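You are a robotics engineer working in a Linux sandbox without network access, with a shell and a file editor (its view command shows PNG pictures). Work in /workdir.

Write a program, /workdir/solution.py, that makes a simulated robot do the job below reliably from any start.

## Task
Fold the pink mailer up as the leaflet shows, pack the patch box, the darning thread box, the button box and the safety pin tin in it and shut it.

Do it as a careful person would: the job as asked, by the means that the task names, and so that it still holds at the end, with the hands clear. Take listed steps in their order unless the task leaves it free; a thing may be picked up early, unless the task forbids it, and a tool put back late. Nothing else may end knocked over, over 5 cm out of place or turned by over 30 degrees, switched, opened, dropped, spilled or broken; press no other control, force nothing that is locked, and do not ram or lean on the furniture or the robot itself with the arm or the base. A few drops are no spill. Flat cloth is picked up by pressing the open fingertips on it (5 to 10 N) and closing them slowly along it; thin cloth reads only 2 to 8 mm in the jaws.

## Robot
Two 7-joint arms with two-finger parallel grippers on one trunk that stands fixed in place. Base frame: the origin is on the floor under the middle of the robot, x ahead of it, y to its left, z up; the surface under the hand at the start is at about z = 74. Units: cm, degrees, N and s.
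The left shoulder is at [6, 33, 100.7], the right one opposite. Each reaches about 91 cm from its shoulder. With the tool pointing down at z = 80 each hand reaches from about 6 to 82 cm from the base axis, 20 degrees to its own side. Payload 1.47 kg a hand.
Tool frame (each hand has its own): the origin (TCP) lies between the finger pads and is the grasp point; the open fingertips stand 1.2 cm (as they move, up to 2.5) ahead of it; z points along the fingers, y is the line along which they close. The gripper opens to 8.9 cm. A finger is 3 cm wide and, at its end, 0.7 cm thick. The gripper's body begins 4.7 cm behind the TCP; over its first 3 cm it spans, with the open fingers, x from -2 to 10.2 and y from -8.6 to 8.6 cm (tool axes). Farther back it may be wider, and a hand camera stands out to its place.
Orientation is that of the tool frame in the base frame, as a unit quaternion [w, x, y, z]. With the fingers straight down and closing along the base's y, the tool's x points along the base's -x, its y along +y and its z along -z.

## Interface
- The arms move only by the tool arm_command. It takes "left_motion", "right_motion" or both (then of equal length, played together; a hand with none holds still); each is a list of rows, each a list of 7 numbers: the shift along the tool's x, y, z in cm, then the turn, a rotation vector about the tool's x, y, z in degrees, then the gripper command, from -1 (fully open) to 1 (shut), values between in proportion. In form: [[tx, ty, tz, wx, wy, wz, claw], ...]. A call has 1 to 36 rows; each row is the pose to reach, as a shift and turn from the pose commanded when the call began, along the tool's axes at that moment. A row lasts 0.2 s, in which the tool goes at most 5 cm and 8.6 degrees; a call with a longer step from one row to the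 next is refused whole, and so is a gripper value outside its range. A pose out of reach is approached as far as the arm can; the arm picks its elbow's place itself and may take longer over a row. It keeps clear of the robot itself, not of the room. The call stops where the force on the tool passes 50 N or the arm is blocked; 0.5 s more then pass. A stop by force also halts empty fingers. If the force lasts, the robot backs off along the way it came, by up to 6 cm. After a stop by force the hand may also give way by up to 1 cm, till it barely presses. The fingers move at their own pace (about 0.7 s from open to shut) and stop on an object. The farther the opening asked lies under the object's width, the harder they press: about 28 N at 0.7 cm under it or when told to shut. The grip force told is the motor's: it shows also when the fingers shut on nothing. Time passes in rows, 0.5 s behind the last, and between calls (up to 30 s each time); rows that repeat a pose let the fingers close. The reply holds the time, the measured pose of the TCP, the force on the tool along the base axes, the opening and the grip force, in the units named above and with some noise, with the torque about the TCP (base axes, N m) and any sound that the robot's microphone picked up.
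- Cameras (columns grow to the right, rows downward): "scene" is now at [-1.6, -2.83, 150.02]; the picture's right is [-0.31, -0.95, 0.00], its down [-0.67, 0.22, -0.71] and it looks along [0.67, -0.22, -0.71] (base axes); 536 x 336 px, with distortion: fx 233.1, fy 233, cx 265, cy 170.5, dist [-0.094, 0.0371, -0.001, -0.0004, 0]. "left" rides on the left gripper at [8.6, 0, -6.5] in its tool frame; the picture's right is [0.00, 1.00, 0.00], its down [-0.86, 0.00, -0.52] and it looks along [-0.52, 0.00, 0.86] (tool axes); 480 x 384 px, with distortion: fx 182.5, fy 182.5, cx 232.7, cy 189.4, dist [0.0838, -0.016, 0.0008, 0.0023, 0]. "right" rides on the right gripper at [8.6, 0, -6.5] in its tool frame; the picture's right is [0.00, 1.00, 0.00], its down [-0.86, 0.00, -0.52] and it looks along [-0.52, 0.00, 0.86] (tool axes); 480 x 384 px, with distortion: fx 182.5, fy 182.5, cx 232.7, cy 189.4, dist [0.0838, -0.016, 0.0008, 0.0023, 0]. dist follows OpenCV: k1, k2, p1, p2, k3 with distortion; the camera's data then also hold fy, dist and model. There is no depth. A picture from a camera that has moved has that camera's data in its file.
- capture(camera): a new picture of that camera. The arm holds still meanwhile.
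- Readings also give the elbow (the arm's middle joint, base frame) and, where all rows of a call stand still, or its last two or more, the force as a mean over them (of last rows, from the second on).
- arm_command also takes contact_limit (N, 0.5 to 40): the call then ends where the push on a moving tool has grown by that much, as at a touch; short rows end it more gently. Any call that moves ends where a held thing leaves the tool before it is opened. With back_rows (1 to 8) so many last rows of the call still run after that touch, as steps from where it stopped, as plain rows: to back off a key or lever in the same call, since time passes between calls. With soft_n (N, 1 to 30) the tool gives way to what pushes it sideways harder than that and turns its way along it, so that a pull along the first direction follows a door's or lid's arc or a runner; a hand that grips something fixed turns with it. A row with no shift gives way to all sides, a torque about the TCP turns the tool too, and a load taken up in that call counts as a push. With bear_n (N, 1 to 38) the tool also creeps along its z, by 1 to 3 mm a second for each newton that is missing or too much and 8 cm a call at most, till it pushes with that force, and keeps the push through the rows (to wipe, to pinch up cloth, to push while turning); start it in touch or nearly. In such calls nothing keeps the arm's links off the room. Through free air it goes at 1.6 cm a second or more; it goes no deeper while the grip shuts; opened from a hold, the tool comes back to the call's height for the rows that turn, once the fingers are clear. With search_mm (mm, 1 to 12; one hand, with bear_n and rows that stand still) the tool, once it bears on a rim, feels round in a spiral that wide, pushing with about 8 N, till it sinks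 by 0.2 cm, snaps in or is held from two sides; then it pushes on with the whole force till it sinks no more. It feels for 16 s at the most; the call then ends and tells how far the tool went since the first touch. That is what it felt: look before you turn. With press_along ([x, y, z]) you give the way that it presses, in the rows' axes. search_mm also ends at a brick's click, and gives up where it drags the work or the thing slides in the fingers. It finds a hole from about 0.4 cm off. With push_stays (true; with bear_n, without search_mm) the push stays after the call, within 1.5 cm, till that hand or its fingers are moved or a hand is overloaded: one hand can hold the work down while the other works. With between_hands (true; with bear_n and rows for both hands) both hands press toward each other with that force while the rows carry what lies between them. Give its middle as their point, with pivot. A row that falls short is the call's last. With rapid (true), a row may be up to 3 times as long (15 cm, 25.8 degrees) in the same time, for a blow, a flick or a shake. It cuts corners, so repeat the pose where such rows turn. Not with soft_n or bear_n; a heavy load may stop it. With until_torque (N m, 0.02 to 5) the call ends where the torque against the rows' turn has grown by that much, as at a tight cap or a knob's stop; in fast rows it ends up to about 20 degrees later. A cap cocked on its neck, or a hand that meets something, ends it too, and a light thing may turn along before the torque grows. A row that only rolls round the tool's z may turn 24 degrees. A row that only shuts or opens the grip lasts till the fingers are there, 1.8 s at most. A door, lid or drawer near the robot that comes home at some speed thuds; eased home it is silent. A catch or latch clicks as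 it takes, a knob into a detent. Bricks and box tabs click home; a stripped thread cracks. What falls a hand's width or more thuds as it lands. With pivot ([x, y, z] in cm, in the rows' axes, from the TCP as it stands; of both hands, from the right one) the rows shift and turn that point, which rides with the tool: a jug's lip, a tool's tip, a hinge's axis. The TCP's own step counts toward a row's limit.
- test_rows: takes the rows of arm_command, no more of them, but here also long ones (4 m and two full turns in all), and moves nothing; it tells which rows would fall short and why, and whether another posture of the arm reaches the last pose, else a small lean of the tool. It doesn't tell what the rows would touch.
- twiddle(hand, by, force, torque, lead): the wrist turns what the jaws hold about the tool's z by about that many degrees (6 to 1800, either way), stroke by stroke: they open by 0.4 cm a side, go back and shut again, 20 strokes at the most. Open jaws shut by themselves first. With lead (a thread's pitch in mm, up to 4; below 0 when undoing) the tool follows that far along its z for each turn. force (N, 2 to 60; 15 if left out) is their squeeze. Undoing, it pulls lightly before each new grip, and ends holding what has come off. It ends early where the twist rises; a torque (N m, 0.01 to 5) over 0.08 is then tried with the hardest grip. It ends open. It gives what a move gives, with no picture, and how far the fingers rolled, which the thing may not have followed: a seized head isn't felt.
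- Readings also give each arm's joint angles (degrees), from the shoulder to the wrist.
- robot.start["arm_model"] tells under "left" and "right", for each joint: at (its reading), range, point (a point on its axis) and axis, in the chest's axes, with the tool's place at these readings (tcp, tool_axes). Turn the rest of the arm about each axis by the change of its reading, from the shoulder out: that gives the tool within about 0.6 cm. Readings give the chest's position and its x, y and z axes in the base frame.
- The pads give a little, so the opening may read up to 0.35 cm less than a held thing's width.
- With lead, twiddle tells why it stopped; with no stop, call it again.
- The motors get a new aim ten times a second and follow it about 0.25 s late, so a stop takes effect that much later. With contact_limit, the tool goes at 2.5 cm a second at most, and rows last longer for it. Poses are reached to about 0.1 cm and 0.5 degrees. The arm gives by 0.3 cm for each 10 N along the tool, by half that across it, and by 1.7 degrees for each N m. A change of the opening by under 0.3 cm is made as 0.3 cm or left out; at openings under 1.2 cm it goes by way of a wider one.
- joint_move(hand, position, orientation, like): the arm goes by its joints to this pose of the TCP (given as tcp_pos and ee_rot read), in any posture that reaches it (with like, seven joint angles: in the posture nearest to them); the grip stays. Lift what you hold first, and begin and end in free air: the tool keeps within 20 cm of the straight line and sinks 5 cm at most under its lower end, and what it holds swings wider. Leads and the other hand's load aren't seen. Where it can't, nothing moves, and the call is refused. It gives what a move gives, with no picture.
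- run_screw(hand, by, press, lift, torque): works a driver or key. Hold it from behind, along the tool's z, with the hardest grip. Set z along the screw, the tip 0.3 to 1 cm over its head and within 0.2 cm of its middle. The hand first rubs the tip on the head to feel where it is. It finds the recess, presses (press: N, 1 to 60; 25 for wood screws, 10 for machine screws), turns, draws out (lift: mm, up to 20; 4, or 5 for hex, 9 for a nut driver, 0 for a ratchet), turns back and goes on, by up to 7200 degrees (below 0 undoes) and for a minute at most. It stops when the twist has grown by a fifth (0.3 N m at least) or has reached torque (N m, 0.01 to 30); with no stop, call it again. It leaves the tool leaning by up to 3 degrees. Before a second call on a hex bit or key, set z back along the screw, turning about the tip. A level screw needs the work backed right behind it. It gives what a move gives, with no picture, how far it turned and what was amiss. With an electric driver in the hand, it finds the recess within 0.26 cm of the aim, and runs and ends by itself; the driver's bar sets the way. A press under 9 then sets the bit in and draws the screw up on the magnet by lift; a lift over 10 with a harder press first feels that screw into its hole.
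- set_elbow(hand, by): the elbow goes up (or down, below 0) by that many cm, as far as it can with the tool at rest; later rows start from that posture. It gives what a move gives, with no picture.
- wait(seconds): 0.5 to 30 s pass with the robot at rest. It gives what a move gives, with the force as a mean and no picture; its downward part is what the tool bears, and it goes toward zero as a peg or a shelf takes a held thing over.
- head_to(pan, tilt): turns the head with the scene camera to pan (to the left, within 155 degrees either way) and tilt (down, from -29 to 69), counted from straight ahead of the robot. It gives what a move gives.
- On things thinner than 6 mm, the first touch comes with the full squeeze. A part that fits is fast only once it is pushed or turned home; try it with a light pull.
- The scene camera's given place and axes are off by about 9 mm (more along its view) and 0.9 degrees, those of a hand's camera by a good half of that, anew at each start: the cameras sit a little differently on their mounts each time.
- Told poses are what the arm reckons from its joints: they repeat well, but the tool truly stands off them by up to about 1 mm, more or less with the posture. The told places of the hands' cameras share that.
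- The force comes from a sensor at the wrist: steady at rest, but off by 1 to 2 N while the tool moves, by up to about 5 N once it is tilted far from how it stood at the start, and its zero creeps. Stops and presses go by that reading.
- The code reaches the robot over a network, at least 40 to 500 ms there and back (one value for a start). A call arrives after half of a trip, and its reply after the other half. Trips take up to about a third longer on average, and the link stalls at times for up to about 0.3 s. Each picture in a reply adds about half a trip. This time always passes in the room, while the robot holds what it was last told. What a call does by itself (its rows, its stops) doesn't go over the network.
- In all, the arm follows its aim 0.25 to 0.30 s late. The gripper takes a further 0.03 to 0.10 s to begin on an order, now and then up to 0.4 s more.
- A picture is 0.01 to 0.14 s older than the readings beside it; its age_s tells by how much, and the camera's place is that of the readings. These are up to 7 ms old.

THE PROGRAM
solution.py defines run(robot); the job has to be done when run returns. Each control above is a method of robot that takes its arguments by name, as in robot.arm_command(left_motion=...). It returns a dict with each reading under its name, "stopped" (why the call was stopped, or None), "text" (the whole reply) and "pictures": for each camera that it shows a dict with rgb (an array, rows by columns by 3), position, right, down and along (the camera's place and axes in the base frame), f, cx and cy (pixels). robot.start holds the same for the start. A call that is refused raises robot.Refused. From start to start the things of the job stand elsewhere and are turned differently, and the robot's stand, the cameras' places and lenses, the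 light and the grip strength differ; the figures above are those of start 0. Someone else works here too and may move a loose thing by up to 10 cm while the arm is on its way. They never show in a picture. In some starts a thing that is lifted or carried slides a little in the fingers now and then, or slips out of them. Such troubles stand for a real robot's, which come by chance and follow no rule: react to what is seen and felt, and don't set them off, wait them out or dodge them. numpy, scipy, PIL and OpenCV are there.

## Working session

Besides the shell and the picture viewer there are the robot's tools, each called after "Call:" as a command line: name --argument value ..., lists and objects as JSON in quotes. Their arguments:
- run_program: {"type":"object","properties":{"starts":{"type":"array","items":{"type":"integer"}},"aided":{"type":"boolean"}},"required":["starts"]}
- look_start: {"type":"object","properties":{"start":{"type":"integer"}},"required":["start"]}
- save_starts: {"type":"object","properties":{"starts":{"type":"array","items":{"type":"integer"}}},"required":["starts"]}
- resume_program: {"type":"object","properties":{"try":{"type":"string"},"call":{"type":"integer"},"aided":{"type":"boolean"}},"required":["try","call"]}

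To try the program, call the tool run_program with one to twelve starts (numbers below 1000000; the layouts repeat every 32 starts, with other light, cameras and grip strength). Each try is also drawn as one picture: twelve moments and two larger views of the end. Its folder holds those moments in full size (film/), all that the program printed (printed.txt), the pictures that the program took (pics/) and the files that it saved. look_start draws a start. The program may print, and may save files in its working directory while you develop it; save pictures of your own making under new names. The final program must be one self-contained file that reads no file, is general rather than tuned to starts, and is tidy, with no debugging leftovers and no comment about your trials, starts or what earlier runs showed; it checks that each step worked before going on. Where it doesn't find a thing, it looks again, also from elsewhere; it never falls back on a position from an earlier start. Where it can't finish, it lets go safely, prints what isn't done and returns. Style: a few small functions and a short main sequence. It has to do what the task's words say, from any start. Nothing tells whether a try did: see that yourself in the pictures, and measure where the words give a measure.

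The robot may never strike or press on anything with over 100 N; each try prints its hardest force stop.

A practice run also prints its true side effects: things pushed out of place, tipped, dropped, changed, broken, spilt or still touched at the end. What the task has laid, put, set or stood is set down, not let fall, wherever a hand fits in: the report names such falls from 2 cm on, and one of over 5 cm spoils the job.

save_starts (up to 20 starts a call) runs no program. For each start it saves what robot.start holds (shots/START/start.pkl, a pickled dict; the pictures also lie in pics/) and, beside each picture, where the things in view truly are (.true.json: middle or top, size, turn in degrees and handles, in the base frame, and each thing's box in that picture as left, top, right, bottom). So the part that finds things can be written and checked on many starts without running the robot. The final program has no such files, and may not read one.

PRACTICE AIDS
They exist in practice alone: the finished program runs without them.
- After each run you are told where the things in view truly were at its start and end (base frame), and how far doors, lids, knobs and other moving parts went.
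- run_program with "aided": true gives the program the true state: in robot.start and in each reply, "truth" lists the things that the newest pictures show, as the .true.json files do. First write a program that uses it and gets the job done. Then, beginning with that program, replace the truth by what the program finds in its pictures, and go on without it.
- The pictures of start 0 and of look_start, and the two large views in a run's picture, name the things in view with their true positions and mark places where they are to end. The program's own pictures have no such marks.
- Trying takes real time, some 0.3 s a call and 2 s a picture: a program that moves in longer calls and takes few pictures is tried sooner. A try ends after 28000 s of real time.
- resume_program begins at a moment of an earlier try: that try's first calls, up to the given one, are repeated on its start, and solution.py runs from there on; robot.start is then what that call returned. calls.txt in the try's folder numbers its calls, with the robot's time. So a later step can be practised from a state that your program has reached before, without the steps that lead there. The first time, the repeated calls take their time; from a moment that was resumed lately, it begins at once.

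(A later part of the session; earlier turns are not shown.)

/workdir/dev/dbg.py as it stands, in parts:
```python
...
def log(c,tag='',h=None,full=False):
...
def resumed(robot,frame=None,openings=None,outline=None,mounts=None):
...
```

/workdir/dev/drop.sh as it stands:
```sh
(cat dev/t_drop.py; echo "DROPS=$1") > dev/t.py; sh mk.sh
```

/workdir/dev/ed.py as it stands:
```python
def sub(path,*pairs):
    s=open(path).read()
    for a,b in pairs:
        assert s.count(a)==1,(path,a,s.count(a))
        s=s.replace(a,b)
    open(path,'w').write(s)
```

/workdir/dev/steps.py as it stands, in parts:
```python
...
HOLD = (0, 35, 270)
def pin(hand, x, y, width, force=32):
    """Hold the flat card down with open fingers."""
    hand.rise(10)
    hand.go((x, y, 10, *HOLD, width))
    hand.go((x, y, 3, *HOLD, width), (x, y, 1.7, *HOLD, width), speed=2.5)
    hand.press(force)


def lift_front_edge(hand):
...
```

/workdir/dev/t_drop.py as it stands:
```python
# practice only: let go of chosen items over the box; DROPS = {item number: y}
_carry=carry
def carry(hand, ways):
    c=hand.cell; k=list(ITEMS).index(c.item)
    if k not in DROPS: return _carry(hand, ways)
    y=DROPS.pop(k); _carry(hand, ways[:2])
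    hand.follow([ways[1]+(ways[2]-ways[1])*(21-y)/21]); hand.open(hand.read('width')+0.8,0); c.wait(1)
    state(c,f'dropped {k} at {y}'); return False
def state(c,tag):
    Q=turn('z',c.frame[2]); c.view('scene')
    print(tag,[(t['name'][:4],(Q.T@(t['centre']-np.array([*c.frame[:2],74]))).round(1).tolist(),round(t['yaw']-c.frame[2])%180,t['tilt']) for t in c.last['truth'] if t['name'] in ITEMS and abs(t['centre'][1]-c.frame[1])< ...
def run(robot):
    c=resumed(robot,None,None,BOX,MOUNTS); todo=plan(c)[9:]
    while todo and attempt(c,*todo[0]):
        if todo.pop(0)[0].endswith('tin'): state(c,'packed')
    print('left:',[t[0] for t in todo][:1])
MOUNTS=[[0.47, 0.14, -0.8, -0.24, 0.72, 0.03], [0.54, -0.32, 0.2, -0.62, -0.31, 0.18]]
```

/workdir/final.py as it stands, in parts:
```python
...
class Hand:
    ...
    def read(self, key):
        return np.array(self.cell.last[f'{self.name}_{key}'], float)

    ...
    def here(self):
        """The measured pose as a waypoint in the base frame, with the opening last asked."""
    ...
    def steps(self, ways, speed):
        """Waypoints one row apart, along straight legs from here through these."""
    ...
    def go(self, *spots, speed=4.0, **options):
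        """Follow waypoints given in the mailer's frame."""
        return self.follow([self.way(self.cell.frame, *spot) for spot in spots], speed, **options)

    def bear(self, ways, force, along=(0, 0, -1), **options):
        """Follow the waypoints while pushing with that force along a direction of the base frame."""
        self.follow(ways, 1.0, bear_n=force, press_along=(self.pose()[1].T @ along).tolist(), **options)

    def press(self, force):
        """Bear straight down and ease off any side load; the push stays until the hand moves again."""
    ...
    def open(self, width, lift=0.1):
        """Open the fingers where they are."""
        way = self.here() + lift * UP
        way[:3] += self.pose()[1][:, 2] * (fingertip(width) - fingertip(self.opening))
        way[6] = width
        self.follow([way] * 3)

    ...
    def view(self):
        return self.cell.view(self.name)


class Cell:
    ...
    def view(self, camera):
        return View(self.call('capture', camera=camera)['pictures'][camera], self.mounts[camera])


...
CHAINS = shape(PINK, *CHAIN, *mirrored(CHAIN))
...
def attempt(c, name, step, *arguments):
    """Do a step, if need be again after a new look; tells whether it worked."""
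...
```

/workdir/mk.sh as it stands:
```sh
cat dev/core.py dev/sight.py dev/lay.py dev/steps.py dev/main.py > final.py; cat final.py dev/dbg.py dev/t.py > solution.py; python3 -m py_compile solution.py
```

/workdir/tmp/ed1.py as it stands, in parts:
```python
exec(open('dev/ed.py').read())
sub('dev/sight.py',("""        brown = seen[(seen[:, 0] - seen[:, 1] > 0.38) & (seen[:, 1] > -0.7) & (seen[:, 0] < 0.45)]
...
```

```bash
cd /workdir && cat runs/092*/log.txt | cut -c1-220
```

```text
#0 start R[ 8.9 -0.1  1. ] F[-0.   2.  31.5] w4.67 LoW=2 RoW=3 bW=12 dM[0. 0. 0.] tilt12
>> 0 front | frame=[46.9, -9.8, -3.0] mounts=[[0.0, 0.0, 0.0, 0.0, 0.0, 0.0], [0.0, 0.0, 0.0, 0.0, 0.0, 0.0]]
#1 start_front_crease L[-11.5   3.    0.7] F[ 0.  -0.6  0.3]  dM[0. 0. 0.] tilt12
#2 rise<pin R[ 8.1 -0.5  7.4] F[ 0.4 -0.8 -0.2] LoW=1 RoW=1 dM[-0.2 -0.1  0. ] tilt13
  !2 rise<pin stopped in row 3 (right hand): the held thing left the tool
#3 rise<pin R[ 8.8 -0.1  9.9] F[ 0.2 -0.8 -0.1]  dM[-0.2 -0.1  0. ] tilt13
#4 pin<start_front_crease R[-0. -3. 10.] F[ 0.5 -0.9  0.3]  dM[-0.2 -0.1  0. ] tilt13
#5 pin<start_front_crease R[ 0.2 -3.   1.9] F[ 0.3 -1.2  6.7] fW=10 dM[ 0.1 -0.1 -1. ] tilt8
#6 press<pin R[ 0.2 -3.   1.1] F[-4.4 -1.9 24.1] fW=25 dM[ 0.3 -0.1 -1. ] tilt0
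#7 press<pin R[ 0.2 -2.9  1.1] F[-0.6  0.8 25.7]  dM[ 0.3 -0.1 -1. ] tilt0
#8 start_front_crease L[-6.8  3.   6.4] F[-2.4 -0.7  0.3] fW=78 dM[ 0.3 -0.1 -1. ] tilt0
#9 start_front_crease L[-15.    3.1   6.9] F[ 0.7 -0.7  0.6] fW=37
#10 start_front_crease L[-12.1  12.   16. ] F[ 0.1  0.  -0.2]  dM[ 0.3 -0.1 -1. ] tilt0
== 10 front True bW=12 fW=37
```

```bash
cd /workdir && cat > dev/t.py <<'E'
def run(robot):
    c=resumed(robot,None,(0,2),CHAINS)
    print(robot.start['text'][:900])
    log(c,'start',c.right,True); log(c,'start',c.left,True)
    c.view('left'); c.view('right'); c.view('scene')
E
sh mk.sh
```

```text
(no output)
```

Call:
resume_program --try "090_start3046" --call 52 --aided true

```text
start 3046: the program ran to its end; ended at 107 s after 3 calls; force stops 0; side effects: kit mailer is still touched; kit mailer front is still touched; picture: runs/093_start3046/film.png
truly, at the start (base frame, cm): pink mailer middle [51.8, -10.0, 74.1], turned -90.0 degrees; patch box middle [62.0, 20.5, 74.8], turned 78.0 degrees; pink mailer inside top [52.2, -10.0, 74.3], turned -90.0 degrees; darning thread box middle [51.5, -51.9, 74.8], turned 149.0 degrees; button box middle [51.7, 23.3, 74.8], turned 98.0 degrees; safety pin tin middle [62.5, -38.9, 74.8], turned 92.0 degrees; pink mailer right inner wall middle [51.8, -31.5, 74.1], turned to 0.0 degrees (shut 90.0, open 0.0); pink mailer right wall top middle [51.8, -27.4, 74.1], turned to 0.0 degrees (shut 90.0, open 0.0); pink mailer right outer wall middle [51.8, -23.2, 74.1], turned to -0.0 degrees (shut 90.0, open 0.0); pink mailer right back ear middle [60.7, -21.3, 74.1], turned to 0.0 degrees (shut 90.0, open 0.0); pink mailer right front ear middle [42.9, -21.3, 74.1], turned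 to -0.0 degrees (shut 90.0, open 0.0); pink mailer right lid wing middle [69.5, -21.0, 74.1], turned to 0.0 degrees (shut 90.0, open 0.0); pink mailer left front ear middle [42.9, 1.3, 74.1], turned to -0.0 degrees (shut 90.0, open 0.0); pink mailer back wall middle [60.8, -10.0, 74.1], turned to -0.0 degrees (shut 90.0, open 0.0); pink mailer left wall top middle [51.8, 7.4, 74.1], turned to 0.0 degrees (shut 90.0, open 0.0); pink mailer left outer wall middle [51.8, 3.2, 74.1], turned to -0.0 degrees (shut 90.0, open 0.0)
truly, at the end (base frame, cm): pink mailer middle [46.7, -10.0, 74.8], turned -94.0 degrees; patch box middle [62.0, 20.5, 74.8], turned 78.0 degrees; pink mailer inside top [47.1, -10.0, 74.9], turned -94.0 degrees; darning thread box middle [51.5, -51.9, 74.8], turned 149.0 degrees; button box middle [51.7, 23.3, 74.8], turned 98.0 degrees; pink mailer front wall middle [38.0, -9.4, 76.7], turned to 9.5 degrees (shut 90.0, open 0.0); pink mailer left front ear middle [38.8, 1.8, 76.7], turned to 0.0 degrees (shut 90.0, open 0.0); pink mailer right outer wall middle [45.8, -23.2, 74.9], turned to 1.2 degrees (shut 90.0, open 0.0); pink mailer back wall middle [55.6, -10.6, 74.4], turned to 11.8 degrees (shut 90.0, open 0.0); pink mailer right front ear middle [37.3, -20.7, 76.6], turned to 0.0 degrees (shut 90.0, open 0.0); pink mailer right back ear middle [54.7, -21.8, 74.4], turned to 0.1 degrees (shut 90.0, open 0.0); pink mailer right wall top middle [45.6, -27.4, 75.0], turned to -0.0 degrees (shut 90.0, open 0.0); pink mailer left outer wall middle [47.6, 3.2, 74.9], turned to 0.5 degrees (shut 90.0, open 0.0); pink mailer right inner wall middle [45.3, -31.4, 75.1], turned to -0.0 degrees (shut 90.0, open 0.0); pink mailer left back ear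 middle [56.2, 0.7, 74.4], turned to 0.1 degrees (shut 90.0, open 0.0); pink mailer lid middle [64.4, -11.2, 75.0], turned to 0.0 degrees (shut 90.0, open 0.0)
truly, parts that move: pink mailer right inner wall turns from 90 (shut) to 0 (open) degrees: 0 at the start, 0 to 0 on the way, -0 at the end; pink mailer right wall top turns from 90 (shut) to 0 (open) degrees: 0 at the start, 0 to 0 on the way, -0 at the end; pink mailer right outer wall turns from 90 (shut) to 0 (open) degrees: -0 at the start, -0 to 2.6 on the way, 1.2 at the end; pink mailer right back ear turns from 90 (shut) to 0 (open) degrees: 0 at the start, 0 to 0.1 on the way, 0.1 at the end; pink mailer right front ear turns from 90 (shut) to 0 (open) degrees: -0 at the start, -0 to -0 on the way, 0 at the end; pink mailer right lid wing turns from 90 (shut) to 0 (open) degrees: 0 at the start, 0 to 0.1 on the way, 0.1 at the end; pink mailer left front ear turns from 90 (shut) to 0 (open) degrees: -0 at the start, -0 to -0 on the way, 0 at the end; pink mailer back wall turns from 90 (shut) to 0 (open) degrees: -0 at the start, -0 to 12.3 on the way, 11.8 at the end
clock: 106.7
left_tcp_pos: [33.68, -6.09, 76.43]
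left_ee_rot: [0.236, -0.647, 0.682, -0.246]
left_contact_force: [-0.5, 0.5, -1.1]
left_torque: [0.06, 0.15, 0.07]
left_width: 0.0
left_gripper_force: 21.9
left_joint angles: [41.3, 22.3, 23.7, 133.3, -88.8, 42.0, 47.5]
left_elbow: [16.29, 21.08, 126.0]
right_tcp_pos: [46.31, -14.24, 77.99]
right_ee_rot: [-0.209, 0.693, 0.654, 0.218]
right_contact_force: [-0.2, -0.5, 6.2]
right_torque: [0.06, 0.1, 0.03]
right_width: 1.98
right_gripper_force: 0.6
right_joint angles: [-8.5, 15.6, 23.7, 138.4, 61.7, 31.4, -127.9]
right_elbow: [18.7, -32.81, 127.58]
right joints allow a turn about the tool's z of: [300.0, -50.0]
chest position: [-0.01, 0.01, 100.69]
chest axes: [[1.0, 0.0, 0.0001], [0.0, 1.0, -0.0001], [-0.0001, 0.0001, 1.0]]
head pan, tilt: [-10.9, 42.0]
```

```bash
cd /workdir && cat runs/093*/log.txt | cut -c1-220; ls runs/093*/pics
```

```text
#0 start R[-0.1 -2.8  2. ] F[-0.2 -0.5  6.2] bW=12 fW=10 dM[0. 0. 0.] tilt8
#0 start L[-11.7   3.    0.6] F[-0.5  0.5 -1.1] bW=12 fW=10 dM[0. 0. 0.] tilt8
073_left.json
073_left.png
074_right.json
074_right.png
075_scene.json
075_scene.png
```

```bash
cd /workdir && python3 - <<'E'
exec(open('dev/ed.py').read())
sub('dev/steps.py',
('''    hand.go((x, y, 3, *HOLD, width), (x, y, 1.7, *HOLD, width), speed=2.5)
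    hand.press(force)
''','''    hand.go((x, y, 3, *HOLD, width), (x, y, 1.7, *HOLD, width), speed=2.5)
    hand.bear([hand.here()] * 5, 14)
    hand.press(force)
'''))
E
cat > dev/t.py <<'E'
def run(robot):
    c=resumed(robot,None,(8.9,4.5),CHAINS)
    log(c,'start',c.right,True)
    attempt(c,'front',start_front_crease)
    attempt(c,'back',raise_back)
    attempt(c,'front',raise_front)
E
sh mk.sh
```

```text
(no output)
```

Call:
resume_program --try "090_start3046" --call 47 --aided true

```text
start 3046: the program ran to its end; ended at 228 s after 65 calls; force stops 0; side effects: none; picture: runs/094_start3046/film.png
truly, at the start (base frame, cm): pink mailer middle [51.8, -10.0, 74.1], turned -90.0 degrees; patch box middle [62.0, 20.5, 74.8], turned 78.0 degrees; pink mailer inside top [52.2, -10.0, 74.3], turned -90.0 degrees; darning thread box middle [51.5, -51.9, 74.8], turned 149.0 degrees; button box middle [51.7, 23.3, 74.8], turned 98.0 degrees; safety pin tin middle [62.5, -38.9, 74.8], turned 92.0 degrees; pink mailer right inner wall middle [51.8, -31.5, 74.1], turned to 0.0 degrees (shut 90.0, open 0.0); pink mailer right wall top middle [51.8, -27.4, 74.1], turned to 0.0 degrees (shut 90.0, open 0.0); pink mailer right outer wall middle [51.8, -23.2, 74.1], turned to -0.0 degrees (shut 90.0, open 0.0); pink mailer right back ear middle [60.7, -21.3, 74.1], turned to 0.0 degrees (shut 90.0, open 0.0); pink mailer right front ear middle [42.9, -21.3, 74.1], turned to -0.0 degrees (shut 90.0, open 0.0); pink mailer right lid wing middle [69.5, -21.0, 74.1], turned to 0.0 degrees (shut 90.0, open 0.0); pink mailer left front ear middle [42.9, 1.3, 74.1], turned to -0.0 degrees (shut 90.0, open 0.0); pink mailer back wall middle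 [60.8, -10.0, 74.1], turned to -0.0 degrees (shut 90.0, open 0.0); pink mailer left wall top middle [51.8, 7.4, 74.1], turned to 0.0 degrees (shut 90.0, open 0.0); pink mailer left outer wall middle [51.8, 3.2, 74.1], turned to -0.0 degrees (shut 90.0, open 0.0)
truly, at the end (base frame, cm): pink mailer middle [47.1, -10.1, 74.1], turned -96.0 degrees; patch box middle [62.0, 20.5, 74.8], turned 78.0 degrees; pink mailer inside top [47.5, -10.1, 74.3], turned -96.0 degrees; darning thread box middle [51.5, -51.9, 74.8], turned 149.0 degrees; button box middle [51.7, 23.3, 74.8], turned 98.0 degrees; safety pin tin middle [62.5, -38.9, 74.8], turned 92.0 degrees; pink mailer right lid wing middle [49.8, -21.5, 86.7], turned to 0.1 degrees (shut 90.0, open 0.0); pink mailer left lid wing middle [52.3, 0.4, 86.7], turned to 0.1 degrees (shut 90.0, open 0.0); pink mailer right inner wall middle [44.6, -31.4, 74.1], turned to 0.6 degrees (shut 90.0, open 0.0); pink mailer left inner wall middle [49.5, 11.3, 74.2], turned to 0.1 degrees (shut 90.0, open 0.0); pink mailer right wall top middle [45.1, -27.4, 74.2], turned to -0.6 degrees (shut 90.0, open 0.0); pink mailer left wall top middle [49.0, 7.2, 74.2], turned to 0.2 degrees (shut 90.0, open 0.0); pink mailer right front ear middle [40.2, -20.6, 77.8], turned to -8.3 degrees (shut 90.0, open 0.0); pink mailer left front ear middle [42.7, 1.7, 77.8], turned to -8.3 degrees (shut 90.0, open 0.0); pink mailer right back ear middle [51.9, -21.6, 77.9], turned to -34.0 degrees (shut 90.0, open 0.0); pink mailer right outer wall middle [45.6, -23.2, 74.2], turned to 0.1 degrees (shut 90.0, open 0.0)
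truly, parts that move: pink mailer right inner wall turns from 90 (shut) to 0 (open) degrees: 0 at the start, 0 to 1 on the way, 0.6 at the end; pink mailer right wall top turns from 90 (shut) to 0 (open) degrees: 0 at the start, -1 to 0 on the way, -0.6 at the end; pink mailer right outer wall turns from 90 (shut) to 0 (open) degrees: -0 at the start, -0 to 2.6 on the way, 0.1 at the end; pink mailer right back ear turns from 90 (shut) to 0 (open) degrees: 0 at the start, -67.9 to 0.1 on the way, -34 at the end; pink mailer right front ear turns from 90 (shut) to 0 (open) degrees: -0 at the start, -22.5 to -0 on the way, -8.3 at the end; pink mailer right lid wing turns from 90 (shut) to 0 (open) degrees: 0 at the start, 0 to 0.1 on the way, 0.1 at the end; pink mailer left front ear turns from 90 (shut) to 0 (open) degrees: -0 at the start, -22.5 to -0 on the way, -8.3 at the end; pink mailer back wall turns from 90 (shut) to 0 (open) degrees: -0 at the start, -0 to 160 on the way, 94.6 at the end
```

```bash
cd /workdir && cat runs/094*/log.txt | grep -E "pin|==|FAIL|!" | cut -c1-220; sh dev/drop.sh "{0:15, 1:11.2, 2:17.5, 3:10.4}"
```

```text
#2 rise<pin R[ 8.1 -0.5  7.4] F[ 0.4 -0.8 -0.2] LoW=1 RoW=1 dM[-0.2 -0.1  0. ] tilt13
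  !2 rise<pin stopped in row 3 (right hand): the held thing left the tool
#3 rise<pin R[ 8.8 -0.1 10. ] F[ 0.3 -0.8 -0.2]  dM[-0.2 -0.1  0. ] tilt13
#4 pin<start_front_crease R[ 0.1 -3.  10. ] F[ 0.5 -0.7  0.1]  dM[-0.2 -0.1  0. ] tilt13
#5 pin<start_front_crease R[ 0.1 -2.9  2. ] F[-0.1 -0.4  6.4] fW=10 dM[ 0.  -0.1 -1. ] tilt8
#6 pin<start_front_crease R[ 0.1 -2.9  1.3] F[-0.4 -0.2  9.1] fW=21 dM[ 0.1 -0.1 -2. ] tilt2
#7 press<pin R[ 0.2 -2.9  1.1] F[-4.8 -2.1 24.2] fW=25 dM[ 0.2 -0.1 -2. ] tilt0
#8 press<pin R[ 0.1 -2.9  1.1] F[ 0.   1.3 23.5]  dM[ 0.2 -0.1 -2. ] tilt0
== 11 front True bW=12 fW=38
  see#13 pink [ 46.5 -10.2  -4.5] err[-0.63 -0.34  0.48] share 0.46 locate<look
  see#19 pink [47.4 -9.6 -7.2] err[ 0.22  0.48 -1.17] share 0.44 locate<look
  pink#19 1.00 raise_back
#20 pin<raise_back R[ -0.  -20.    9.9] F[ 0.4 -0.7  0.1]  dM[-0.2 -0.5  1.2] tilt1
#21 pin<raise_back R[  0.  -20.    1.7] F[ 0.5 -0.2  0.3]  dM[-0.2 -0.5  1.2] tilt1
#22 pin<raise_back R[  0.1 -20.    1.1] F[-3.4  0.1 14.5] w8.13  dM[-0.2 -0.5  1.2] tilt0
#23 press<pin R[  0.1 -20.    0.9] F[-7.6  1.4 32.9] w8.32  dM[-0.2 -0.5  1.2] tilt0
#24 press<pin R[ -0.  -19.9   1. ] F[-1.7 -0.1 31.1] w8.35  dM[-0.2 -0.5  1.2] tilt0
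  !44 rise<park stopped in row 3 (right hand): the held thing left the tool
  see#48 pink [ 46.8 -10.4  -5.9] err[-0.29 -0.3   0.11] share 0.84 locate<look
  pink#48 0.00 raise_back
  pink#48 0.00 raise_back
== 48 back True LbE=-34 RbE=-34 bW=95 fW=37 l=2
#49 pin<raise_front R[ -0.  -20.    9.8] F[ 0.4 -0.6 -0.2]  dM[ 0.3  0.3 -0.1] tilt0
#50 pin<raise_front R[ -0.  -20.    1.8] F[ 0.3 -0.6  0.2]  dM[ 0.3  0.3 -0.1] tilt0
#51 pin<raise_front R[  0. -20.   1.] F[-2.8  1.  13.8] w8.13  dM[ 0.3  0.3 -0.1] tilt0
#52 press<pin R[  0.2 -19.9   0.9] F[-7.7  1.5 33.1] w8.38  dM[ 0.3  0.3 -0.1] tilt0
#53 press<pin R[ -0.  -19.9   1. ] F[-2.1  1.2 33.2] w8.32  dM[ 0.3  0.3 -0.1] tilt0
  !61 rise<park stopped in row 3 (right hand): the held thing left the tool
  see#65 pink [46.9 -9.7 -6.1] err[-0.19  0.42 -0.12] share 0.71 locate<look
  pink#65 0.00 raise_front
  pink#65 0.00 raise_front
== 65 front True LbE=-34 LfE=-8 RbE=-34 RfE=-8 bW=95 fW=87
```

Call:
resume_program --try "079_start1026" --call 200 --aided true

```text
start 1026: the program ran to its end; ended at 1133 s after 347 calls; force stops 0; side effects: none; picture: runs/095_start1026/film.png
truly, at the start (base frame, cm): pink mailer middle [46.8, 0.0, 74.1], turned -90.0 degrees; patch box middle [52.3, 34.4, 74.8], turned 44.0 degrees; pink mailer inside top [47.2, 0.0, 74.3], turned -90.0 degrees; darning thread box middle [45.9, -35.9, 74.8], turned -141.0 degrees; button box middle [41.7, 39.8, 74.8], turned 61.0 degrees; safety pin tin middle [55.7, -36.3, 74.8], turned -67.0 degrees; pink mailer right wall top middle [46.8, -17.4, 74.1], turned to 0.0 degrees (shut 90.0, open 0.0); pink mailer right inner wall middle [46.8, -21.5, 74.1], turned to 0.0 degrees (shut 90.0, open 0.0); pink mailer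 right outer wall middle [46.8, -13.2, 74.1], turned to -0.0 degrees (shut 90.0, open 0.0); pink mailer right front ear middle [38.0, -11.3, 74.1], turned to -0.0 degrees (shut 90.0, open 0.0); pink mailer right back ear middle [55.7, -11.3, 74.1], turned to 0.0 degrees (shut 90.0, open 0.0); pink mailer front wall middle [37.8, 0.0, 74.1], turned to -0.0 degrees (shut 90.0, open 0.0); pink mailer left front ear middle [37.9, 11.3, 74.1], turned to -0.0 degrees (shut 90.0, open 0.0); pink mailer back wall middle [55.8, 0.0, 74.1], turned to -0.0 degrees (shut 90.0, open 0.0); pink mailer right lid wing middle [64.5, -11.0, 74.1], turned to 0.0 degrees (shut 90.0, open 0.0); pink mailer left outer wall middle [46.8, 13.2, 74.1], turned to -0.0 degrees (shut 90.0, open 0.0)
truly, at the end (base frame, cm): pink mailer right wall top middle [47.7, -8.9, 81.9], turned to 89.2 degrees (shut 90.0, open 0.0); pink mailer left wall top middle [48.3, 9.2, 81.9], turned to 88.9 degrees (shut 90.0, open 0.0); pink mailer right outer wall middle [47.6, -9.2, 78.0], turned to 89.7 degrees (shut 90.0, open 0.0); pink mailer right lid wing middle [48.0, -8.0, 78.8], turned to 92.3 degrees (shut 90.0, open 0.0); pink mailer right inner wall middle [47.7, -8.5, 78.1], turned to 90.3 degrees (shut 90.0, open 0.0); pink mailer left outer wall middle [48.3, 9.5, 78.0], turned to 89.7 degrees (shut 90.0, open 0.0); pink mailer left lid wing middle [48.6, 8.3, 78.8], turned to 91.3 degrees (shut 90.0, open 0.0); pink mailer lid middle [48.0, 0.1, 81.6], turned to 91.4 degrees (shut 90.0, open 0.0); pink mailer front wall middle [42.8, 0.3, 78.0], turned to 89.3 degrees (shut 90.0, open 0.0); pink mailer tuck flap middle [43.1, 0.3, 77.9], turned to 88.3 degrees (shut 90.0, open 0.0); pink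 mailer back wall middle [53.1, -0.1, 78.0], turned to 91.0 degrees (shut 90.0, open 0.0)
truly, parts that move: pink mailer right wall top turns from 90 (shut) to 0 (open) degrees: 0 at the start, 0 to 89.6 on the way, 89.2 at the end; pink mailer right inner wall turns from 90 (shut) to 0 (open) degrees: 0 at the start, 0 to 90.3 on the way, 90.3 at the end; pink mailer right outer wall turns from 90 (shut) to 0 (open) degrees: -0 at the start, -0 to 89.7 on the way, 89.7 at the end; pink mailer right front ear turns from 90 (shut) to 0 (open) degrees: -0 at the start, -0 to 89.5 on the way, 89.5 at the end; pink mailer right back ear turns from 90 (shut) to 0 (open) degrees: 0 at the start, 0 to 89.5 on the way, 89.5 at the end; pink mailer front wall turns from 90 (shut) to 0 (open) degrees: -0 at the start, -0 to 91 on the way, 89.3 at the end; pink mailer left front ear turns from 90 (shut) to 0 (open) degrees: -0 at the start, -0 to 89.5 on the way, 89.5 at the end; pink mailer back wall turns from 90 (shut) to 0 (open) degrees: -0 at the start, -0 to 91 on the way, 91 at the end
dropped 0 at 15 [('patc', [-1.0, 15.0, 0.8], 0, 0)]
Trouble trying to pack the patch box: it is not in the box.
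dropped 1 at 11.2 [('patc', [0.4, 0.1, 1.1], 0, 0), ('darn', [-0.5, -15.2, 0.8], 179, 180)]
Trouble trying to pack the darning thread box: it is not in the box.
dropped 2 at 17.5 [('patc', [0.4, 0.1, 1.1], 0, 0), ('darn', [0.6, 0.1, 2.7], 0, 180), ('butt', [-1.2, 17.7, 0.8], 1, 0)]
Trouble trying to pack the button box: it is not in the box.
dropped 3 at 10.4 [('patc', [0.4, 0.1, 1.1], 0, 0), ('darn', [0.6, 0.1, 2.7], 0, 180), ('butt', [0.6, -0.0, 4.4], 0, 0), ('safe', [-0.2, -24.0, 0.8], 156, 180)]
Trouble trying to pack the safety pin tin: it is not in the box.
packed [('patc', [0.4, 0.1, 1.1], 0, 0), ('darn', [0.6, 0.1, 2.7], 0, 180), ('butt', [0.6, -0.0, 4.4], 0, 0), ('safe', [0.8, 0.1, 6.0], 154, 180)]
left: []
```

```bash
cd /workdir && : > dev/t.py; sh mk.sh; cp final.py solution.py; cp final.py final_v5.py; diff final_v4.py final_v5.py; awk 'length>120' solution.py | wc -l
```

```text
566a567
>     hand.bear([hand.here()] * 5, 14)
782a784,794
> def drag(hand, pose, shift):
>     """Slide an item along the table by its top."""
>     top = hand.way([*pose[:2], hand.cell.frame[2]], 0, 0, 0, -10, 10, 270, 1.5)
>     hand.follow([top + 14 * UP, top + 8 * UP])
>     hand.follow([top + 0.5 * UP], 0.4, contact_limit=3)
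>     way = hand.here()
>     way[:2] += shift
>     hand.bear([hand.here()] * 3 + [way], 5)
>     hand.rise(14)
> 
> 
784c796
<     """Slide an item by its top toward bare table, to make room for the fingers."""
---
>     """Slide an item toward bare table, to make room for the fingers."""
792,797c804
<     top = hand.way([*pose[:2], 0], 0, 0, 0, -10, 10, 270, 1.5)
<     hand.follow([top + 14 * UP, top + 8 * UP])
<     hand.follow([top + 0.5 * UP], 0.4, contact_limit=3)
<     way = hand.here()
<     way[:2] += turn('z', frame[2])[:2, :2] @ shifts[free.mean(1).argmax()]
<     hand.bear([hand.here()] * 3 + [way], 5)
---
>     drag(hand, pose, turn('z', frame[2])[:2, :2] @ shifts[free.mean(1).argmax()])
868a876,879
>     if abs(pose[1] - c.frame[1]) < 19:
>         off_the_box = placed([(-2.5, hand.side * 22)], c.frame)[0] - pose[:2]
>         drag(hand, pose, off_the_box)
>         pose[:2] += off_the_box
0
```

Call:
run_program --starts '[4000,4001,4002,4003,4004,4005,4006,4007,4008,4009,4010,4011]' --aided false

```text
start 4000: the program ran to its end; ended at 845 s after 417 calls; force stops 0; side effects: none; picture: runs/096_start4000/film.png
truly, at the start (base frame, cm): pink mailer middle [56.8, -5.0, 74.1], turned -90.0 degrees; patch box middle [69.4, 27.9, 74.8], turned 165.0 degrees; pink mailer inside top [57.2, -5.0, 74.3], turned -90.0 degrees; darning thread box middle [56.3, -39.1, 74.8], turned -70.0 degrees; button box middle [52.5, 28.9, 74.8], turned -16.0 degrees; safety pin tin middle [67.7, -34.7, 74.8], turned -20.0 degrees; pink mailer right front ear middle [48.0, -16.3, 74.1], turned to -0.0 degrees (shut 90.0, open 0.0); pink mailer left front ear middle [47.9, 6.3, 74.1], turned to -0.0 degrees (shut 90.0, open 0.0);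 pink mailer left wall top middle [56.8, 12.4, 74.1], turned to 0.0 degrees (shut 90.0, open 0.0); pink mailer left inner wall middle [56.8, 16.5, 74.1], turned to 0.0 degrees (shut 90.0, open 0.0); pink mailer left outer wall middle [56.8, 8.2, 74.1], turned to -0.0 degrees (shut 90.0, open 0.0); pink mailer front wall middle [47.8, -5.0, 74.1], turned to -0.0 degrees (shut 90.0, open 0.0); pink mailer right outer wall middle [56.8, -18.2, 74.1], turned to -0.0 degrees (shut 90.0, open 0.0); pink mailer right wall top middle [56.8, -22.4, 74.1], turned to 0.0 degrees (shut 90.0, open 0.0); pink mailer right inner wall middle [56.8, -26.5, 74.1], turned to 0.0 degrees (shut 90.0, open 0.0); pink mailer left back ear middle [65.6, 6.3, 74.1], turned to 0.0 degrees (shut 90.0, open 0.0)
truly, at the end (base frame, cm): pink mailer right wall top middle [49.9, -13.6, 81.9], turned to 88.2 degrees (shut 90.0, open 0.0); pink mailer left wall top middle [50.9, 4.4, 81.9], turned to 87.8 degrees (shut 90.0, open 0.0); pink mailer right outer wall middle [49.9, -13.9, 78.0], turned to 89.7 degrees (shut 90.0, open 0.0); pink mailer right lid wing middle [50.3, -12.6, 78.8], turned to 93.3 degrees (shut 90.0, open 0.0); pink mailer right inner wall middle [50.0, -13.2, 78.1], turned to 91.3 degrees (shut 90.0, open 0.0); pink mailer left outer wall middle [51.0, 4.7, 78.0], turned to 89.7 degrees (shut 90.0, open 0.0); pink mailer left lid wing middle [51.2, 3.4, 78.8], turned to 92.7 degrees (shut 90.0, open 0.0); pink mailer left inner wall middle [50.9, 4.0, 78.1], turned to 91.7 degrees (shut 90.0, open 0.0); pink mailer lid middle [50.5, -4.6, 81.6], turned to 91.5 degrees (shut 90.0, open 0.0); pink mailer front wall middle [45.3, -4.3, 78.0], turned to 89.3 degrees (shut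 90.0, open 0.0); pink mailer tuck flap middle [45.6, -4.3, 77.9], turned to 88.2 degrees (shut 90.0, open 0.0); pink mailer back wall middle [55.5, -4.9, 78.0], turned to 91.0 degrees (shut 90.0, open 0.0)
truly, parts that move: pink mailer right front ear turns from 90 (shut) to 0 (open) degrees: -0 at the start, -27.1 to 149.5 on the way, 89.5 at the end; pink mailer left front ear turns from 90 (shut) to 0 (open) degrees: -0 at the start, -27.1 to 150.5 on the way, 89.5 at the end; pink mailer left wall top turns from 90 (shut) to 0 (open) degrees: 0 at the start, 0 to 95.4 on the way, 87.8 at the end; pink mailer left inner wall turns from 90 (shut) to 0 (open) degrees: 0 at the start, 0 to 110 on the way, 91.7 at the end; pink mailer left outer wall turns from 90 (shut) to 0 (open) degrees: -0 at the start, -0 to 90.3 on the way, 89.7 at the end; pink mailer front wall turns from 90 (shut) to 0 (open) degrees: -0 at the start, -0.2 to 148 on the way, 89.3 at the end; pink mailer right outer wall turns from 90 (shut) to 0 (open) degrees: -0 at the start, -0 to 90.3 on the way, 89.7 at the end; pink mailer right wall top turns from 90 (shut) to 0 (open) degrees: 0 at the start, -1 to 98.1 on the way, 88.2 at the end
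The mailer is folded, packed and shut.

start 4001: the program ran to its end; ended at 1214 s after 585 calls; force stops 0; side effects: none; picture: runs/096_start4001/film.png
truly, at the start (base frame, cm): pink mailer middle [61.7, -2.1, 74.1], turned 55.0 degrees; patch box middle [62.4, 37.2, 74.8], turned 39.0 degrees; pink mailer inside top [61.4, -1.8, 74.3], turned 55.0 degrees; darning thread box middle [53.2, -32.0, 74.8], turned 96.0 degrees; button box middle [47.3, 38.7, 74.8], turned 143.0 degrees; safety pin tin middle [64.3, -34.0, 74.8], turned -42.0 degrees; pink mailer tuck flap middle [40.2, 13.1, 74.1], turned to -0.0 degrees (shut 90.0, open 0.0); pink mailer lid middle [47.1, 8.2, 74.1], turned to -0.0 degrees (shut 90.0, open 0.0); pink mailer right lid wing middle [53.6, 17.2, 74.1], turned to 0.0 degrees (shut 90.0, open 0.0); pink mailer back wall middle [54.3, 3.1, 74.1], turned to -0.0 degrees (shut 90.0, open 0.0); pink mailer left lid wing middle [40.8, -0.9, 74.1], turned to 0.0 degrees (shut 90.0, open 0.0); pink mailer right back ear middle [60.9, 12.3, 74.1], turned to 0.0 degrees (shut 90.0, open 0.0); pink mailer left inner wall middle [49.3, -19.6, 74.1], turned to 0.0 degrees (shut 90.0, open 0.0); pink mailer left wall top middle [51.7, -16.3, 74.1], turned to 0.0 degrees (shut 90.0, open 0.0); pink mailer left outer wall middle [54.1, -12.8, 74.1], turned to -0.0 degrees (shut 90.0, open 0.0); pink mailer left back ear middle [47.9, -6.2, 74.1], turned to 0.0 degrees (shut 90.0, open 0.0)
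truly, at the end (base frame, cm): pink mailer right wall top middle [46.1, -5.2, 81.9], turned to 89.3 degrees (shut 90.0, open 0.0); pink mailer left wall top middle [52.9, 11.6, 81.9], turned to 89.5 degrees (shut 90.0, open 0.0); pink mailer right outer wall middle [46.0, -5.5, 78.0], turned to 89.7 degrees (shut 90.0, open 0.0); pink mailer right lid wing middle [46.7, -4.5, 78.8], turned to 91.6 degrees (shut 90.0, open 0.0); pink mailer right inner wall middle [46.3, -4.8, 78.1], turned to 90.1 degrees (shut 90.0, open 0.0); pink mailer left outer wall middle [53.0, 11.9, 78.0], turned to 89.7 degrees (shut 90.0, open 0.0); pink mailer left lid wing middle [52.8, 10.6, 78.8], turned to 92.3 degrees (shut 90.0, open 0.0); pink mailer left inner wall middle [52.7, 11.2, 78.1], turned to 90.0 degrees (shut 90.0, open 0.0); pink mailer lid middle [49.5, 3.2, 81.6], turned to 91.5 degrees (shut 90.0, open 0.0); pink mailer front wall middle [44.7, 5.1, 78.0], turned to 89.3 degrees (shut 90.0, open 0.0); pink mailer tuck flap middle [45.0, 5.0, 77.9], turned to 88.2 degrees (shut 90.0, open 0.0); pink mailer back wall middle [54.2, 1.3, 78.0], turned to 91.0 degrees (shut 90.0, open 0.0)
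truly, parts that move: pink mailer tuck flap turns from 90 (shut) to 0 (open) degrees: -0 at the start, -0 to 126.6 on the way, 88.2 at the end; pink mailer lid turns from 90 (shut) to 0 (open) degrees: -0 at the start, -0.6 to 91.5 on the way, 91.5 at the end; pink mailer right lid wing turns from 90 (shut) to 0 (open) degrees: 0 at the start, 0 to 159.2 on the way, 91.6 at the end; pink mailer back wall turns from 90 (shut) to 0 (open) degrees: -0 at the start, -0 to 159.8 on the way, 91 at the end; pink mailer left lid wing turns from 90 (shut) to 0 (open) degrees: 0 at the start, -1.5 to 160.3 on the way, 92.3 at the end; pink mailer right back ear turns from 90 (shut) to 0 (open) degrees: 0 at the start, -54 to 144.6 on the way, 89.5 at the end; pink mailer left inner wall turns from 90 (shut) to 0 (open) degrees: 0 at the start, -0.3 to 101 on the way, 90 at the end; pink mailer left wall top turns from 90 (shut) to 0 (open) degrees: 0 at the start, -0.2 to 96.7 on the way, 89.5 at the end
Trouble trying to fold and latch the right side: the side wall is not between the fingers.
An item slipped out of the fingers.
Trouble trying to pack the patch box: it is not in the box.
Trouble trying to pack the patch box: it is not in the box.
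The mailer is folded, packed and shut.

start 4002: the program ran to its end; ended at 778 s after 403 calls; force stops 0; side effects: none; picture: runs/096_start4002/film.png
truly, at the start (base frame, cm): pink mailer middle [46.8, 0.0, 74.1], turned -90.0 degrees; patch box middle [52.3, 34.4, 74.8], turned 44.0 degrees; pink mailer inside top [47.2, 0.0, 74.3], turned -90.0 degrees; darning thread box middle [45.9, -35.9, 74.8], turned -141.0 degrees; button box middle [41.7, 39.8, 74.8], turned 61.0 degrees; safety pin tin middle [55.7, -36.3, 74.8], turned -67.0 degrees; pink mailer right wall top middle [46.8, -17.4, 74.1], turned to 0.0 degrees (shut 90.0, open 0.0); pink mailer left outer wall middle [46.8, 13.2, 74.1], turned to -0.0 degrees (shut 90.0, open 0.0); pink mailer right outer wall middle [46.8, -13.2, 74.1], turned to -0.0 degrees (shut 90.0, open 0.0); pink mailer left wall top middle [46.8, 17.4, 74.1], turned to 0.0 degrees (shut 90.0, open 0.0); pink mailer right inner wall middle [46.8, -21.5, 74.1], turned to 0.0 degrees (shut 90.0, open 0.0); pink mailer right front ear middle [38.0, -11.3, 74.1], turned to -0.0 degrees (shut 90.0, open 0.0); pink mailer left front ear middle [37.9, 11.3, 74.1], turned to -0.0 degrees (shut 90.0, open 0.0); pink mailer left inner wall middle [46.8, 21.5, 74.1], turned to 0.0 degrees (shut 90.0, open 0.0); pink mailer left back ear middle [55.6, 11.3, 74.1], turned to 0.0 degrees (shut 90.0, open 0.0); pink mailer right back ear middle [55.7, -11.3, 74.1], turned to 0.0 degrees (shut 90.0, open 0.0)
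truly, at the end (base frame, cm): pink mailer right wall top middle [46.1, -8.9, 81.9], turned to 87.6 degrees (shut 90.0, open 0.0); pink mailer left wall top middle [47.0, 9.1, 81.9], turned to 87.6 degrees (shut 90.0, open 0.0); pink mailer right outer wall middle [46.0, -9.2, 78.0], turned to 89.7 degrees (shut 90.0, open 0.0); pink mailer right lid wing middle [46.4, -8.0, 78.8], turned to 91.7 degrees (shut 90.0, open 0.0); pink mailer right inner wall middle [46.1, -8.5, 78.1], turned to 91.9 degrees (shut 90.0, open 0.0); pink mailer left outer wall middle [47.1, 9.4, 78.0], turned to 89.7 degrees (shut 90.0, open 0.0); pink mailer left lid wing middle [47.2, 8.2, 78.8], turned to 91.5 degrees (shut 90.0, open 0.0); pink mailer left inner wall middle [47.0, 8.7, 78.1], turned to 91.8 degrees (shut 90.0, open 0.0); pink mailer lid middle [46.6, 0.1, 81.7], turned to 91.2 degrees (shut 90.0, open 0.0); pink mailer front wall middle [41.4, 0.4, 78.0], turned to 89.3 degrees (shut 90.0, open 0.0); pink mailer tuck flap middle [41.7, 0.4, 78.0], turned to 88.5 degrees (shut 90.0, open 0.0); pink mailer back wall middle [51.6, -0.2, 78.0], turned to 91.0 degrees (shut 90.0, open 0.0)
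truly, parts that move: pink mailer right wall top turns from 90 (shut) to 0 (open) degrees: 0 at the start, -1 to 97.9 on the way, 87.6 at the end; pink mailer left outer wall turns from 90 (shut) to 0 (open) degrees: -0 at the start, -0 to 90.3 on the way, 89.7 at the end; pink mailer right outer wall turns from 90 (shut) to 0 (open) degrees: -0 at the start, -0 to 90.3 on the way, 89.7 at the end; pink mailer left wall top turns from 90 (shut) to 0 (open) degrees: 0 at the start, 0 to 96.8 on the way, 87.6 at the end; pink mailer right inner wall turns from 90 (shut) to 0 (open) degrees: 0 at the start, 0 to 109.9 on the way, 91.9 at the end; pink mailer right front ear turns from 90 (shut) to 0 (open) degrees: -0 at the start, -22 to 148.3 on the way, 89.5 at the end; pink mailer left front ear turns from 90 (shut) to 0 (open) degrees: -0 at the start, -22 to 150.6 on the way, 89.5 at the end; pink mailer left inner wall turns from 90 (shut) to 0 (open) degrees: 0 at the start, 0 to 110.4 on the way, 91.8 at the end
The mailer is folded, packed and shut.

start 4003: the program ran to its end; ended at 915 s after 425 calls; force stops 0; side effects: none; picture: runs/096_start4003/film.png
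truly, at the start (base frame, cm): pink mailer middle [53.9, -9.6, 74.1], turned -84.0 degrees; patch box middle [63.3, 21.2, 74.8], turned -162.0 degrees; pink mailer inside top [54.3, -9.6, 74.3], turned -84.0 degrees; darning thread box middle [49.1, -47.8, 74.8], turned -81.0 degrees; button box middle [49.4, 24.4, 74.8], turned -76.0 degrees; safety pin tin middle [61.0, -50.2, 74.8], turned -165.0 degrees; pink mailer left front ear middle [43.9, 0.7, 74.1], turned to -0.0 degrees (shut 90.0, open 0.0); pink mailer right front ear middle [46.3, -21.8, 74.1], turned to -0.0 degrees (shut 90.0, open 0.0); pink mailer left inner wall middle [51.6, 11.7, 74.1], turned to 0.0 degrees (shut 90.0, open 0.0); pink mailer left wall top middle [52.0, 7.7, 74.1], turned to 0.0 degrees (shut 90.0, open 0.0); pink mailer left outer wall middle [52.5, 3.5, 74.1], turned to -0.0 degrees (shut 90.0, open 0.0); pink mailer front wall middle [45.0, -10.6, 74.1], turned to 0.0 degrees (shut 90.0, open 0.0); pink mailer right outer wall middle [55.3, -22.7, 74.1], turned to -0.0 degrees (shut 90.0, open 0.0); pink mailer right wall top middle [55.7, -26.9, 74.1], turned to 0.0 degrees (shut 90.0, open 0.0); pink mailer right inner wall middle [56.2, -31.0, 74.1], turned to 0.0 degrees (shut 90.0, open 0.0); pink mailer left back ear middle [61.5, 2.5, 74.1], turned to 0.0 degrees (shut 90.0, open 0.0)
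truly, at the end (base frame, cm): pink mailer right wall top middle [45.1, -23.1, 81.9], turned to 87.2 degrees (shut 90.0, open 0.0); pink mailer left wall top middle [47.0, -5.2, 81.9], turned to 87.8 degrees (shut 90.0, open 0.0); pink mailer right outer wall middle [45.0, -23.5, 78.0], turned to 89.7 degrees (shut 90.0, open 0.0); pink mailer right lid wing middle [45.4, -22.3, 78.8], turned to 90.0 degrees (shut 90.0, open 0.0); pink mailer right inner wall middle [45.1, -22.7, 78.1], turned to 92.3 degrees (shut 90.0, open 0.0); pink mailer left outer wall middle [47.0, -4.9, 78.0], turned to 89.7 degrees (shut 90.0, open 0.0); pink mailer left lid wing middle [47.1, -6.1, 78.8], turned to 91.5 degrees (shut 90.0, open 0.0); pink mailer lid middle [46.0, -14.2, 81.6], turned to 91.5 degrees (shut 90.0, open 0.0); pink mailer front wall middle [40.8, -13.6, 78.0], turned to 89.3 degrees (shut 90.0, open 0.0); pink mailer tuck flap middle [41.1, -13.6, 77.9], turned to 88.2 degrees (shut 90.0, open 0.0); pink mailer back wall middle [51.1, -14.7, 78.0], turned to 91.0 degrees (shut 90.0, open 0.0)
truly, parts that move: pink mailer left front ear turns from 90 (shut) to 0 (open) degrees: -0 at the start, -25.4 to 149.8 on the way, 89.5 at the end; pink mailer right front ear turns from 90 (shut) to 0 (open) degrees: -0 at the start, -25.4 to 146.9 on the way, 89.5 at the end; pink mailer left inner wall turns from 90 (shut) to 0 (open) degrees: 0 at the start, 0 to 110.2 on the way, 91.6 at the end; pink mailer left wall top turns from 90 (shut) to 0 (open) degrees: 0 at the start, 0 to 96.9 on the way, 87.8 at the end; pink mailer left outer wall turns from 90 (shut) to 0 (open) degrees: -0 at the start, -0 to 90.3 on the way, 89.7 at the end; pink mailer front wall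 turns from 90 (shut) to 0 (open) degrees: 0 at the start, 0 to 147.5 on the way, 89.3 at the end; pink mailer right outer wall turns from 90 (shut) to 0 (open) degrees: -0 at the start, -0 to 89.9 on the way, 89.7 at the end; pink mailer right wall top turns from 90 (shut) to 0 (open) degrees: 0 at the start, -0.9 to 97.9 on the way, 87.2 at the end
The mailer is folded, packed and shut.

start 4004: the program ran to its end; ended at 972 s after 435 calls; force stops 0; side effects: none; picture: runs/096_start4004/film.png
truly, at the start (base frame, cm): pink mailer middle [51.7, 6.6, 74.1], turned -80.0 degrees; patch box middle [62.3, 30.4, 74.8], turned -113.0 degrees; pink mailer inside top [52.1, 6.7, 74.3], turned -80.0 degrees; darning thread box middle [47.4, -36.4, 74.8], turned -23.0 degrees; button box middle [49.6, 39.9, 74.8], turned -171.0 degrees; safety pin tin middle [63.5, -31.8, 74.8], turned 85.0 degrees; pink mailer right front ear middle [44.9, -6.0, 74.1], turned to -0.0 degrees (shut 90.0, open 0.0); pink mailer right wall top middle [54.7, -10.5, 74.1], turned to 0.0 degrees (shut 90.0, open 0.0); pink mailer right inner wall middle [55.4, -14.6, 74.1], turned to 0.0 degrees (shut 90.0, open 0.0); pink mailer right outer wall middle [54.0, -6.4, 74.1], turned to -0.0 degrees (shut 90.0, open 0.0); pink mailer left wall top middle [48.8, 23.7, 74.1], turned to 0.0 degrees (shut 90.0, open 0.0); pink mailer left outer wall middle [49.5, 19.6, 74.1], turned to -0.0 degrees (shut 90.0, open 0.0); pink mailer left front ear middle [41.1, 16.2, 74.1], turned to -0.0 degrees (shut 90.0, open 0.0); pink mailer left inner wall middle [48.1, 27.8, 74.1], turned to 0.0 degrees (shut 90.0, open 0.0); pink mailer front wall middle [42.9, 5.1, 74.1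], turned to -0.0 degrees (shut 90.0, open 0.0); pink mailer right back ear middle [62.4, -3.0, 74.1], turned to 0.0 degrees (shut 90.0, open 0.0)
truly, at the end (base frame, cm): pink mailer right wall top middle [44.4, -11.0, 81.9], turned to 90.3 degrees (shut 90.0, open 0.0); pink mailer left wall top middle [45.4, 7.0, 81.9], turned to 89.1 degrees (shut 90.0, open 0.0); pink mailer right outer wall middle [44.4, -11.3, 78.0], turned to 89.7 degrees (shut 90.0, open 0.0); pink mailer right lid wing middle [44.7, -10.1, 78.8], turned to 92.0 degrees (shut 90.0, open 0.0); pink mailer left outer wall middle [45.5, 7.3, 78.0], turned to 89.7 degrees (shut 90.0, open 0.0); pink mailer left lid wing middle [45.7, 6.0, 78.8], turned to 92.9 degrees (shut 90.0, open 0.0); pink mailer left inner wall middle [45.4, 6.6, 78.1], turned to 90.3 degrees (shut 90.0, open 0.0); pink mailer lid middle [44.9, -2.0, 81.6], turned to 91.5 degrees (shut 90.0, open 0.0); pink mailer front wall middle [39.7, -1.7, 78.0], turned to 89.3 degrees (shut 90.0, open 0.0); pink mailer tuck flap middle [40.0, -1.7, 77.9], turned to 88.2 degrees (shut 90.0, open 0.0); pink mailer back wall middle [50.0, -2.3, 78.0], turned to 91.0 degrees (shut 90.0, open 0.0)
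truly, parts that move: pink mailer right front ear turns from 90 (shut) to 0 (open) degrees: -0 at the start, -27.8 to 149.2 on the way, 89.5 at the end; pink mailer right wall top turns from 90 (shut) to 0 (open) degrees: 0 at the start, -0.9 to 97.8 on the way, 90.3 at the end; pink mailer right inner wall turns from 90 (shut) to 0 (open) degrees: 0 at the start, 0 to 110.2 on the way, 89.2 at the end; pink mailer right outer wall turns from 90 (shut) to 0 (open) degrees: -0 at the start, -0 to 90.3 on the way, 89.7 at the end; pink mailer left wall top turns from 90 (shut) to 0 (open) degrees: 0 at the start, 0 to 96 on the way, 89.1 at the end; pink mailer left outer wall turns from 90 (shut) to 0 (open) degrees: -0 at the start, -0 to 90.3 on the way, 89.7 at the end; pink mailer left front ear turns from 90 (shut) to 0 (open) degrees: -0 at the start, -27.8 to 149.8 on the way, 89.5 at the end; pink mailer left inner wall turns from 90 (shut) to 0 (open) degrees: 0 at the start, 0 to 100.5 on the way, 90.3 at the end
The mailer is folded, packed and shut.

start 4005: the program ran to its end; ended at 792 s after 411 calls; force stops 0; side effects: none; picture: runs/096_start4005/film.png
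truly, at the start (base frame, cm): pink mailer middle [46.8, -1.0, 74.1], turned -95.0 degrees; patch box middle [59.3, 31.0, 74.8], turned 140.0 degrees; pink mailer inside top [47.2, -1.1, 74.3], turned -95.0 degrees; darning thread box middle [43.5, -33.8, 74.8], turned -55.0 degrees; button box middle [47.7, 31.1, 74.8], turned 89.0 degrees; safety pin tin middle [54.9, -31.3, 74.8], turned -40.0 degrees; pink mailer right inner wall middle [45.0, -22.4, 74.1], turned to 0.0 degrees (shut 90.0, open 0.0); pink mailer right back ear middle [54.7, -13.0, 74.1], turned to 0.0 degrees (shut 90.0, open 0.0); pink mailer right lid wing middle [63.5, -13.5, 74.1], turned to 0.0 degrees (shut 90.0, open 0.0); pink mailer right wall top middle [45.4, -18.4, 74.1], turned to 0.0 degrees (shut 90.0, open 0.0); pink mailer right outer wall middle [45.7, -14.2, 74.1], turned to -0.0 degrees (shut 90.0, open 0.0); pink mailer left wall top middle [48.2, 16.3, 74.1], turned to 0.0 degrees (shut 90.0, open 0.0); pink mailer left inner wall middle [48.6, 20.4, 74.1], turned to 0.0 degrees (shut 90.0, open 0.0); pink mailer left outer wall middle [47.9, 12.1, 74.1], turned to -0.0 degrees (shut 90.0, open 0.0); pink mailer left front ear middle [38.9, 10.9, 74.1], turned to -0.0 degrees (shut 90.0, open 0.0); pink mailer back wall middle [55.8, -1.8, 74.1], turned to -0.0 degrees (shut 90.0, open 0.0)
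truly, at the end (base frame, cm): pink mailer right wall top middle [45.6, -11.0, 81.9], turned to 87.5 degrees (shut 90.0, open 0.0); pink mailer left wall top middle [46.0, 7.1, 81.9], turned to 87.3 degrees (shut 90.0, open 0.0); pink mailer right outer wall middle [45.6, -11.3, 78.0], turned to 89.7 degrees (shut 90.0, open 0.0); pink mailer right lid wing middle [45.9, -9.9, 78.8], turned to 93.9 degrees (shut 90.0, open 0.0); pink mailer right inner wall middle [45.6, -10.6, 78.1], turned to 91.9 degrees (shut 90.0, open 0.0); pink mailer left outer wall middle [46.0, 7.4, 78.0], turned to 89.7 degrees (shut 90.0, open 0.0); pink mailer left lid wing middle [46.2, 6.3, 78.8], turned to 89.8 degrees (shut 90.0, open 0.0); pink mailer left inner wall middle [46.0, 6.7, 78.1], turned to 92.2 degrees (shut 90.0, open 0.0); pink mailer lid middle [45.8, -1.9, 81.6], turned to 91.5 degrees (shut 90.0, open 0.0); pink mailer front wall middle [40.6, -1.8, 78.0], turned to 89.3 degrees (shut 90.0, open 0.0); pink mailer tuck flap middle [40.9, -1.8, 77.9], turned to 88.2 degrees (shut 90.0, open 0.0); pink mailer back wall middle [50.9, -2.0, 78.0], turned to 91.0 degrees (shut 90.0, open 0.0)
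truly, parts that move: pink mailer right inner wall turns from 90 (shut) to 0 (open) degrees: 0 at the start, 0 to 108.4 on the way, 91.9 at the end; pink mailer right back ear turns from 90 (shut) to 0 (open) degrees: 0 at the start, -68.6 to 145.1 on the way, 89.5 at the end; pink mailer right lid wing turns from 90 (shut) to 0 (open) degrees: 0 at the start, 0 to 163.5 on the way, 93.9 at the end; pink mailer right wall top turns from 90 (shut) to 0 (open) degrees: 0 at the start, -0.9 to 98 on the way, 87.5 at the end; pink mailer right outer wall turns from 90 (shut) to 0 (open) degrees: -0 at the start, -0 to 90.3 on the way, 89.7 at the end; pink mailer left wall top turns from 90 (shut) to 0 (open) degrees: 0 at the start, 0 to 96.8 on the way, 87.3 at the end; pink mailer left inner wall turns from 90 (shut) to 0 (open) degrees: 0 at the start, 0 to 110.4 on the way, 92.2 at the end; pink mailer left outer wall turns from 90 (shut) to 0 (open) degrees: -0 at the start, -0 to 90.3 on the way, 89.7 at the end
The mailer is folded, packed and shut.

start 4006: the program ran to its end; ended at 819 s after 423 calls; force stops 0; side effects: none; picture: runs/096_start4006/film.png
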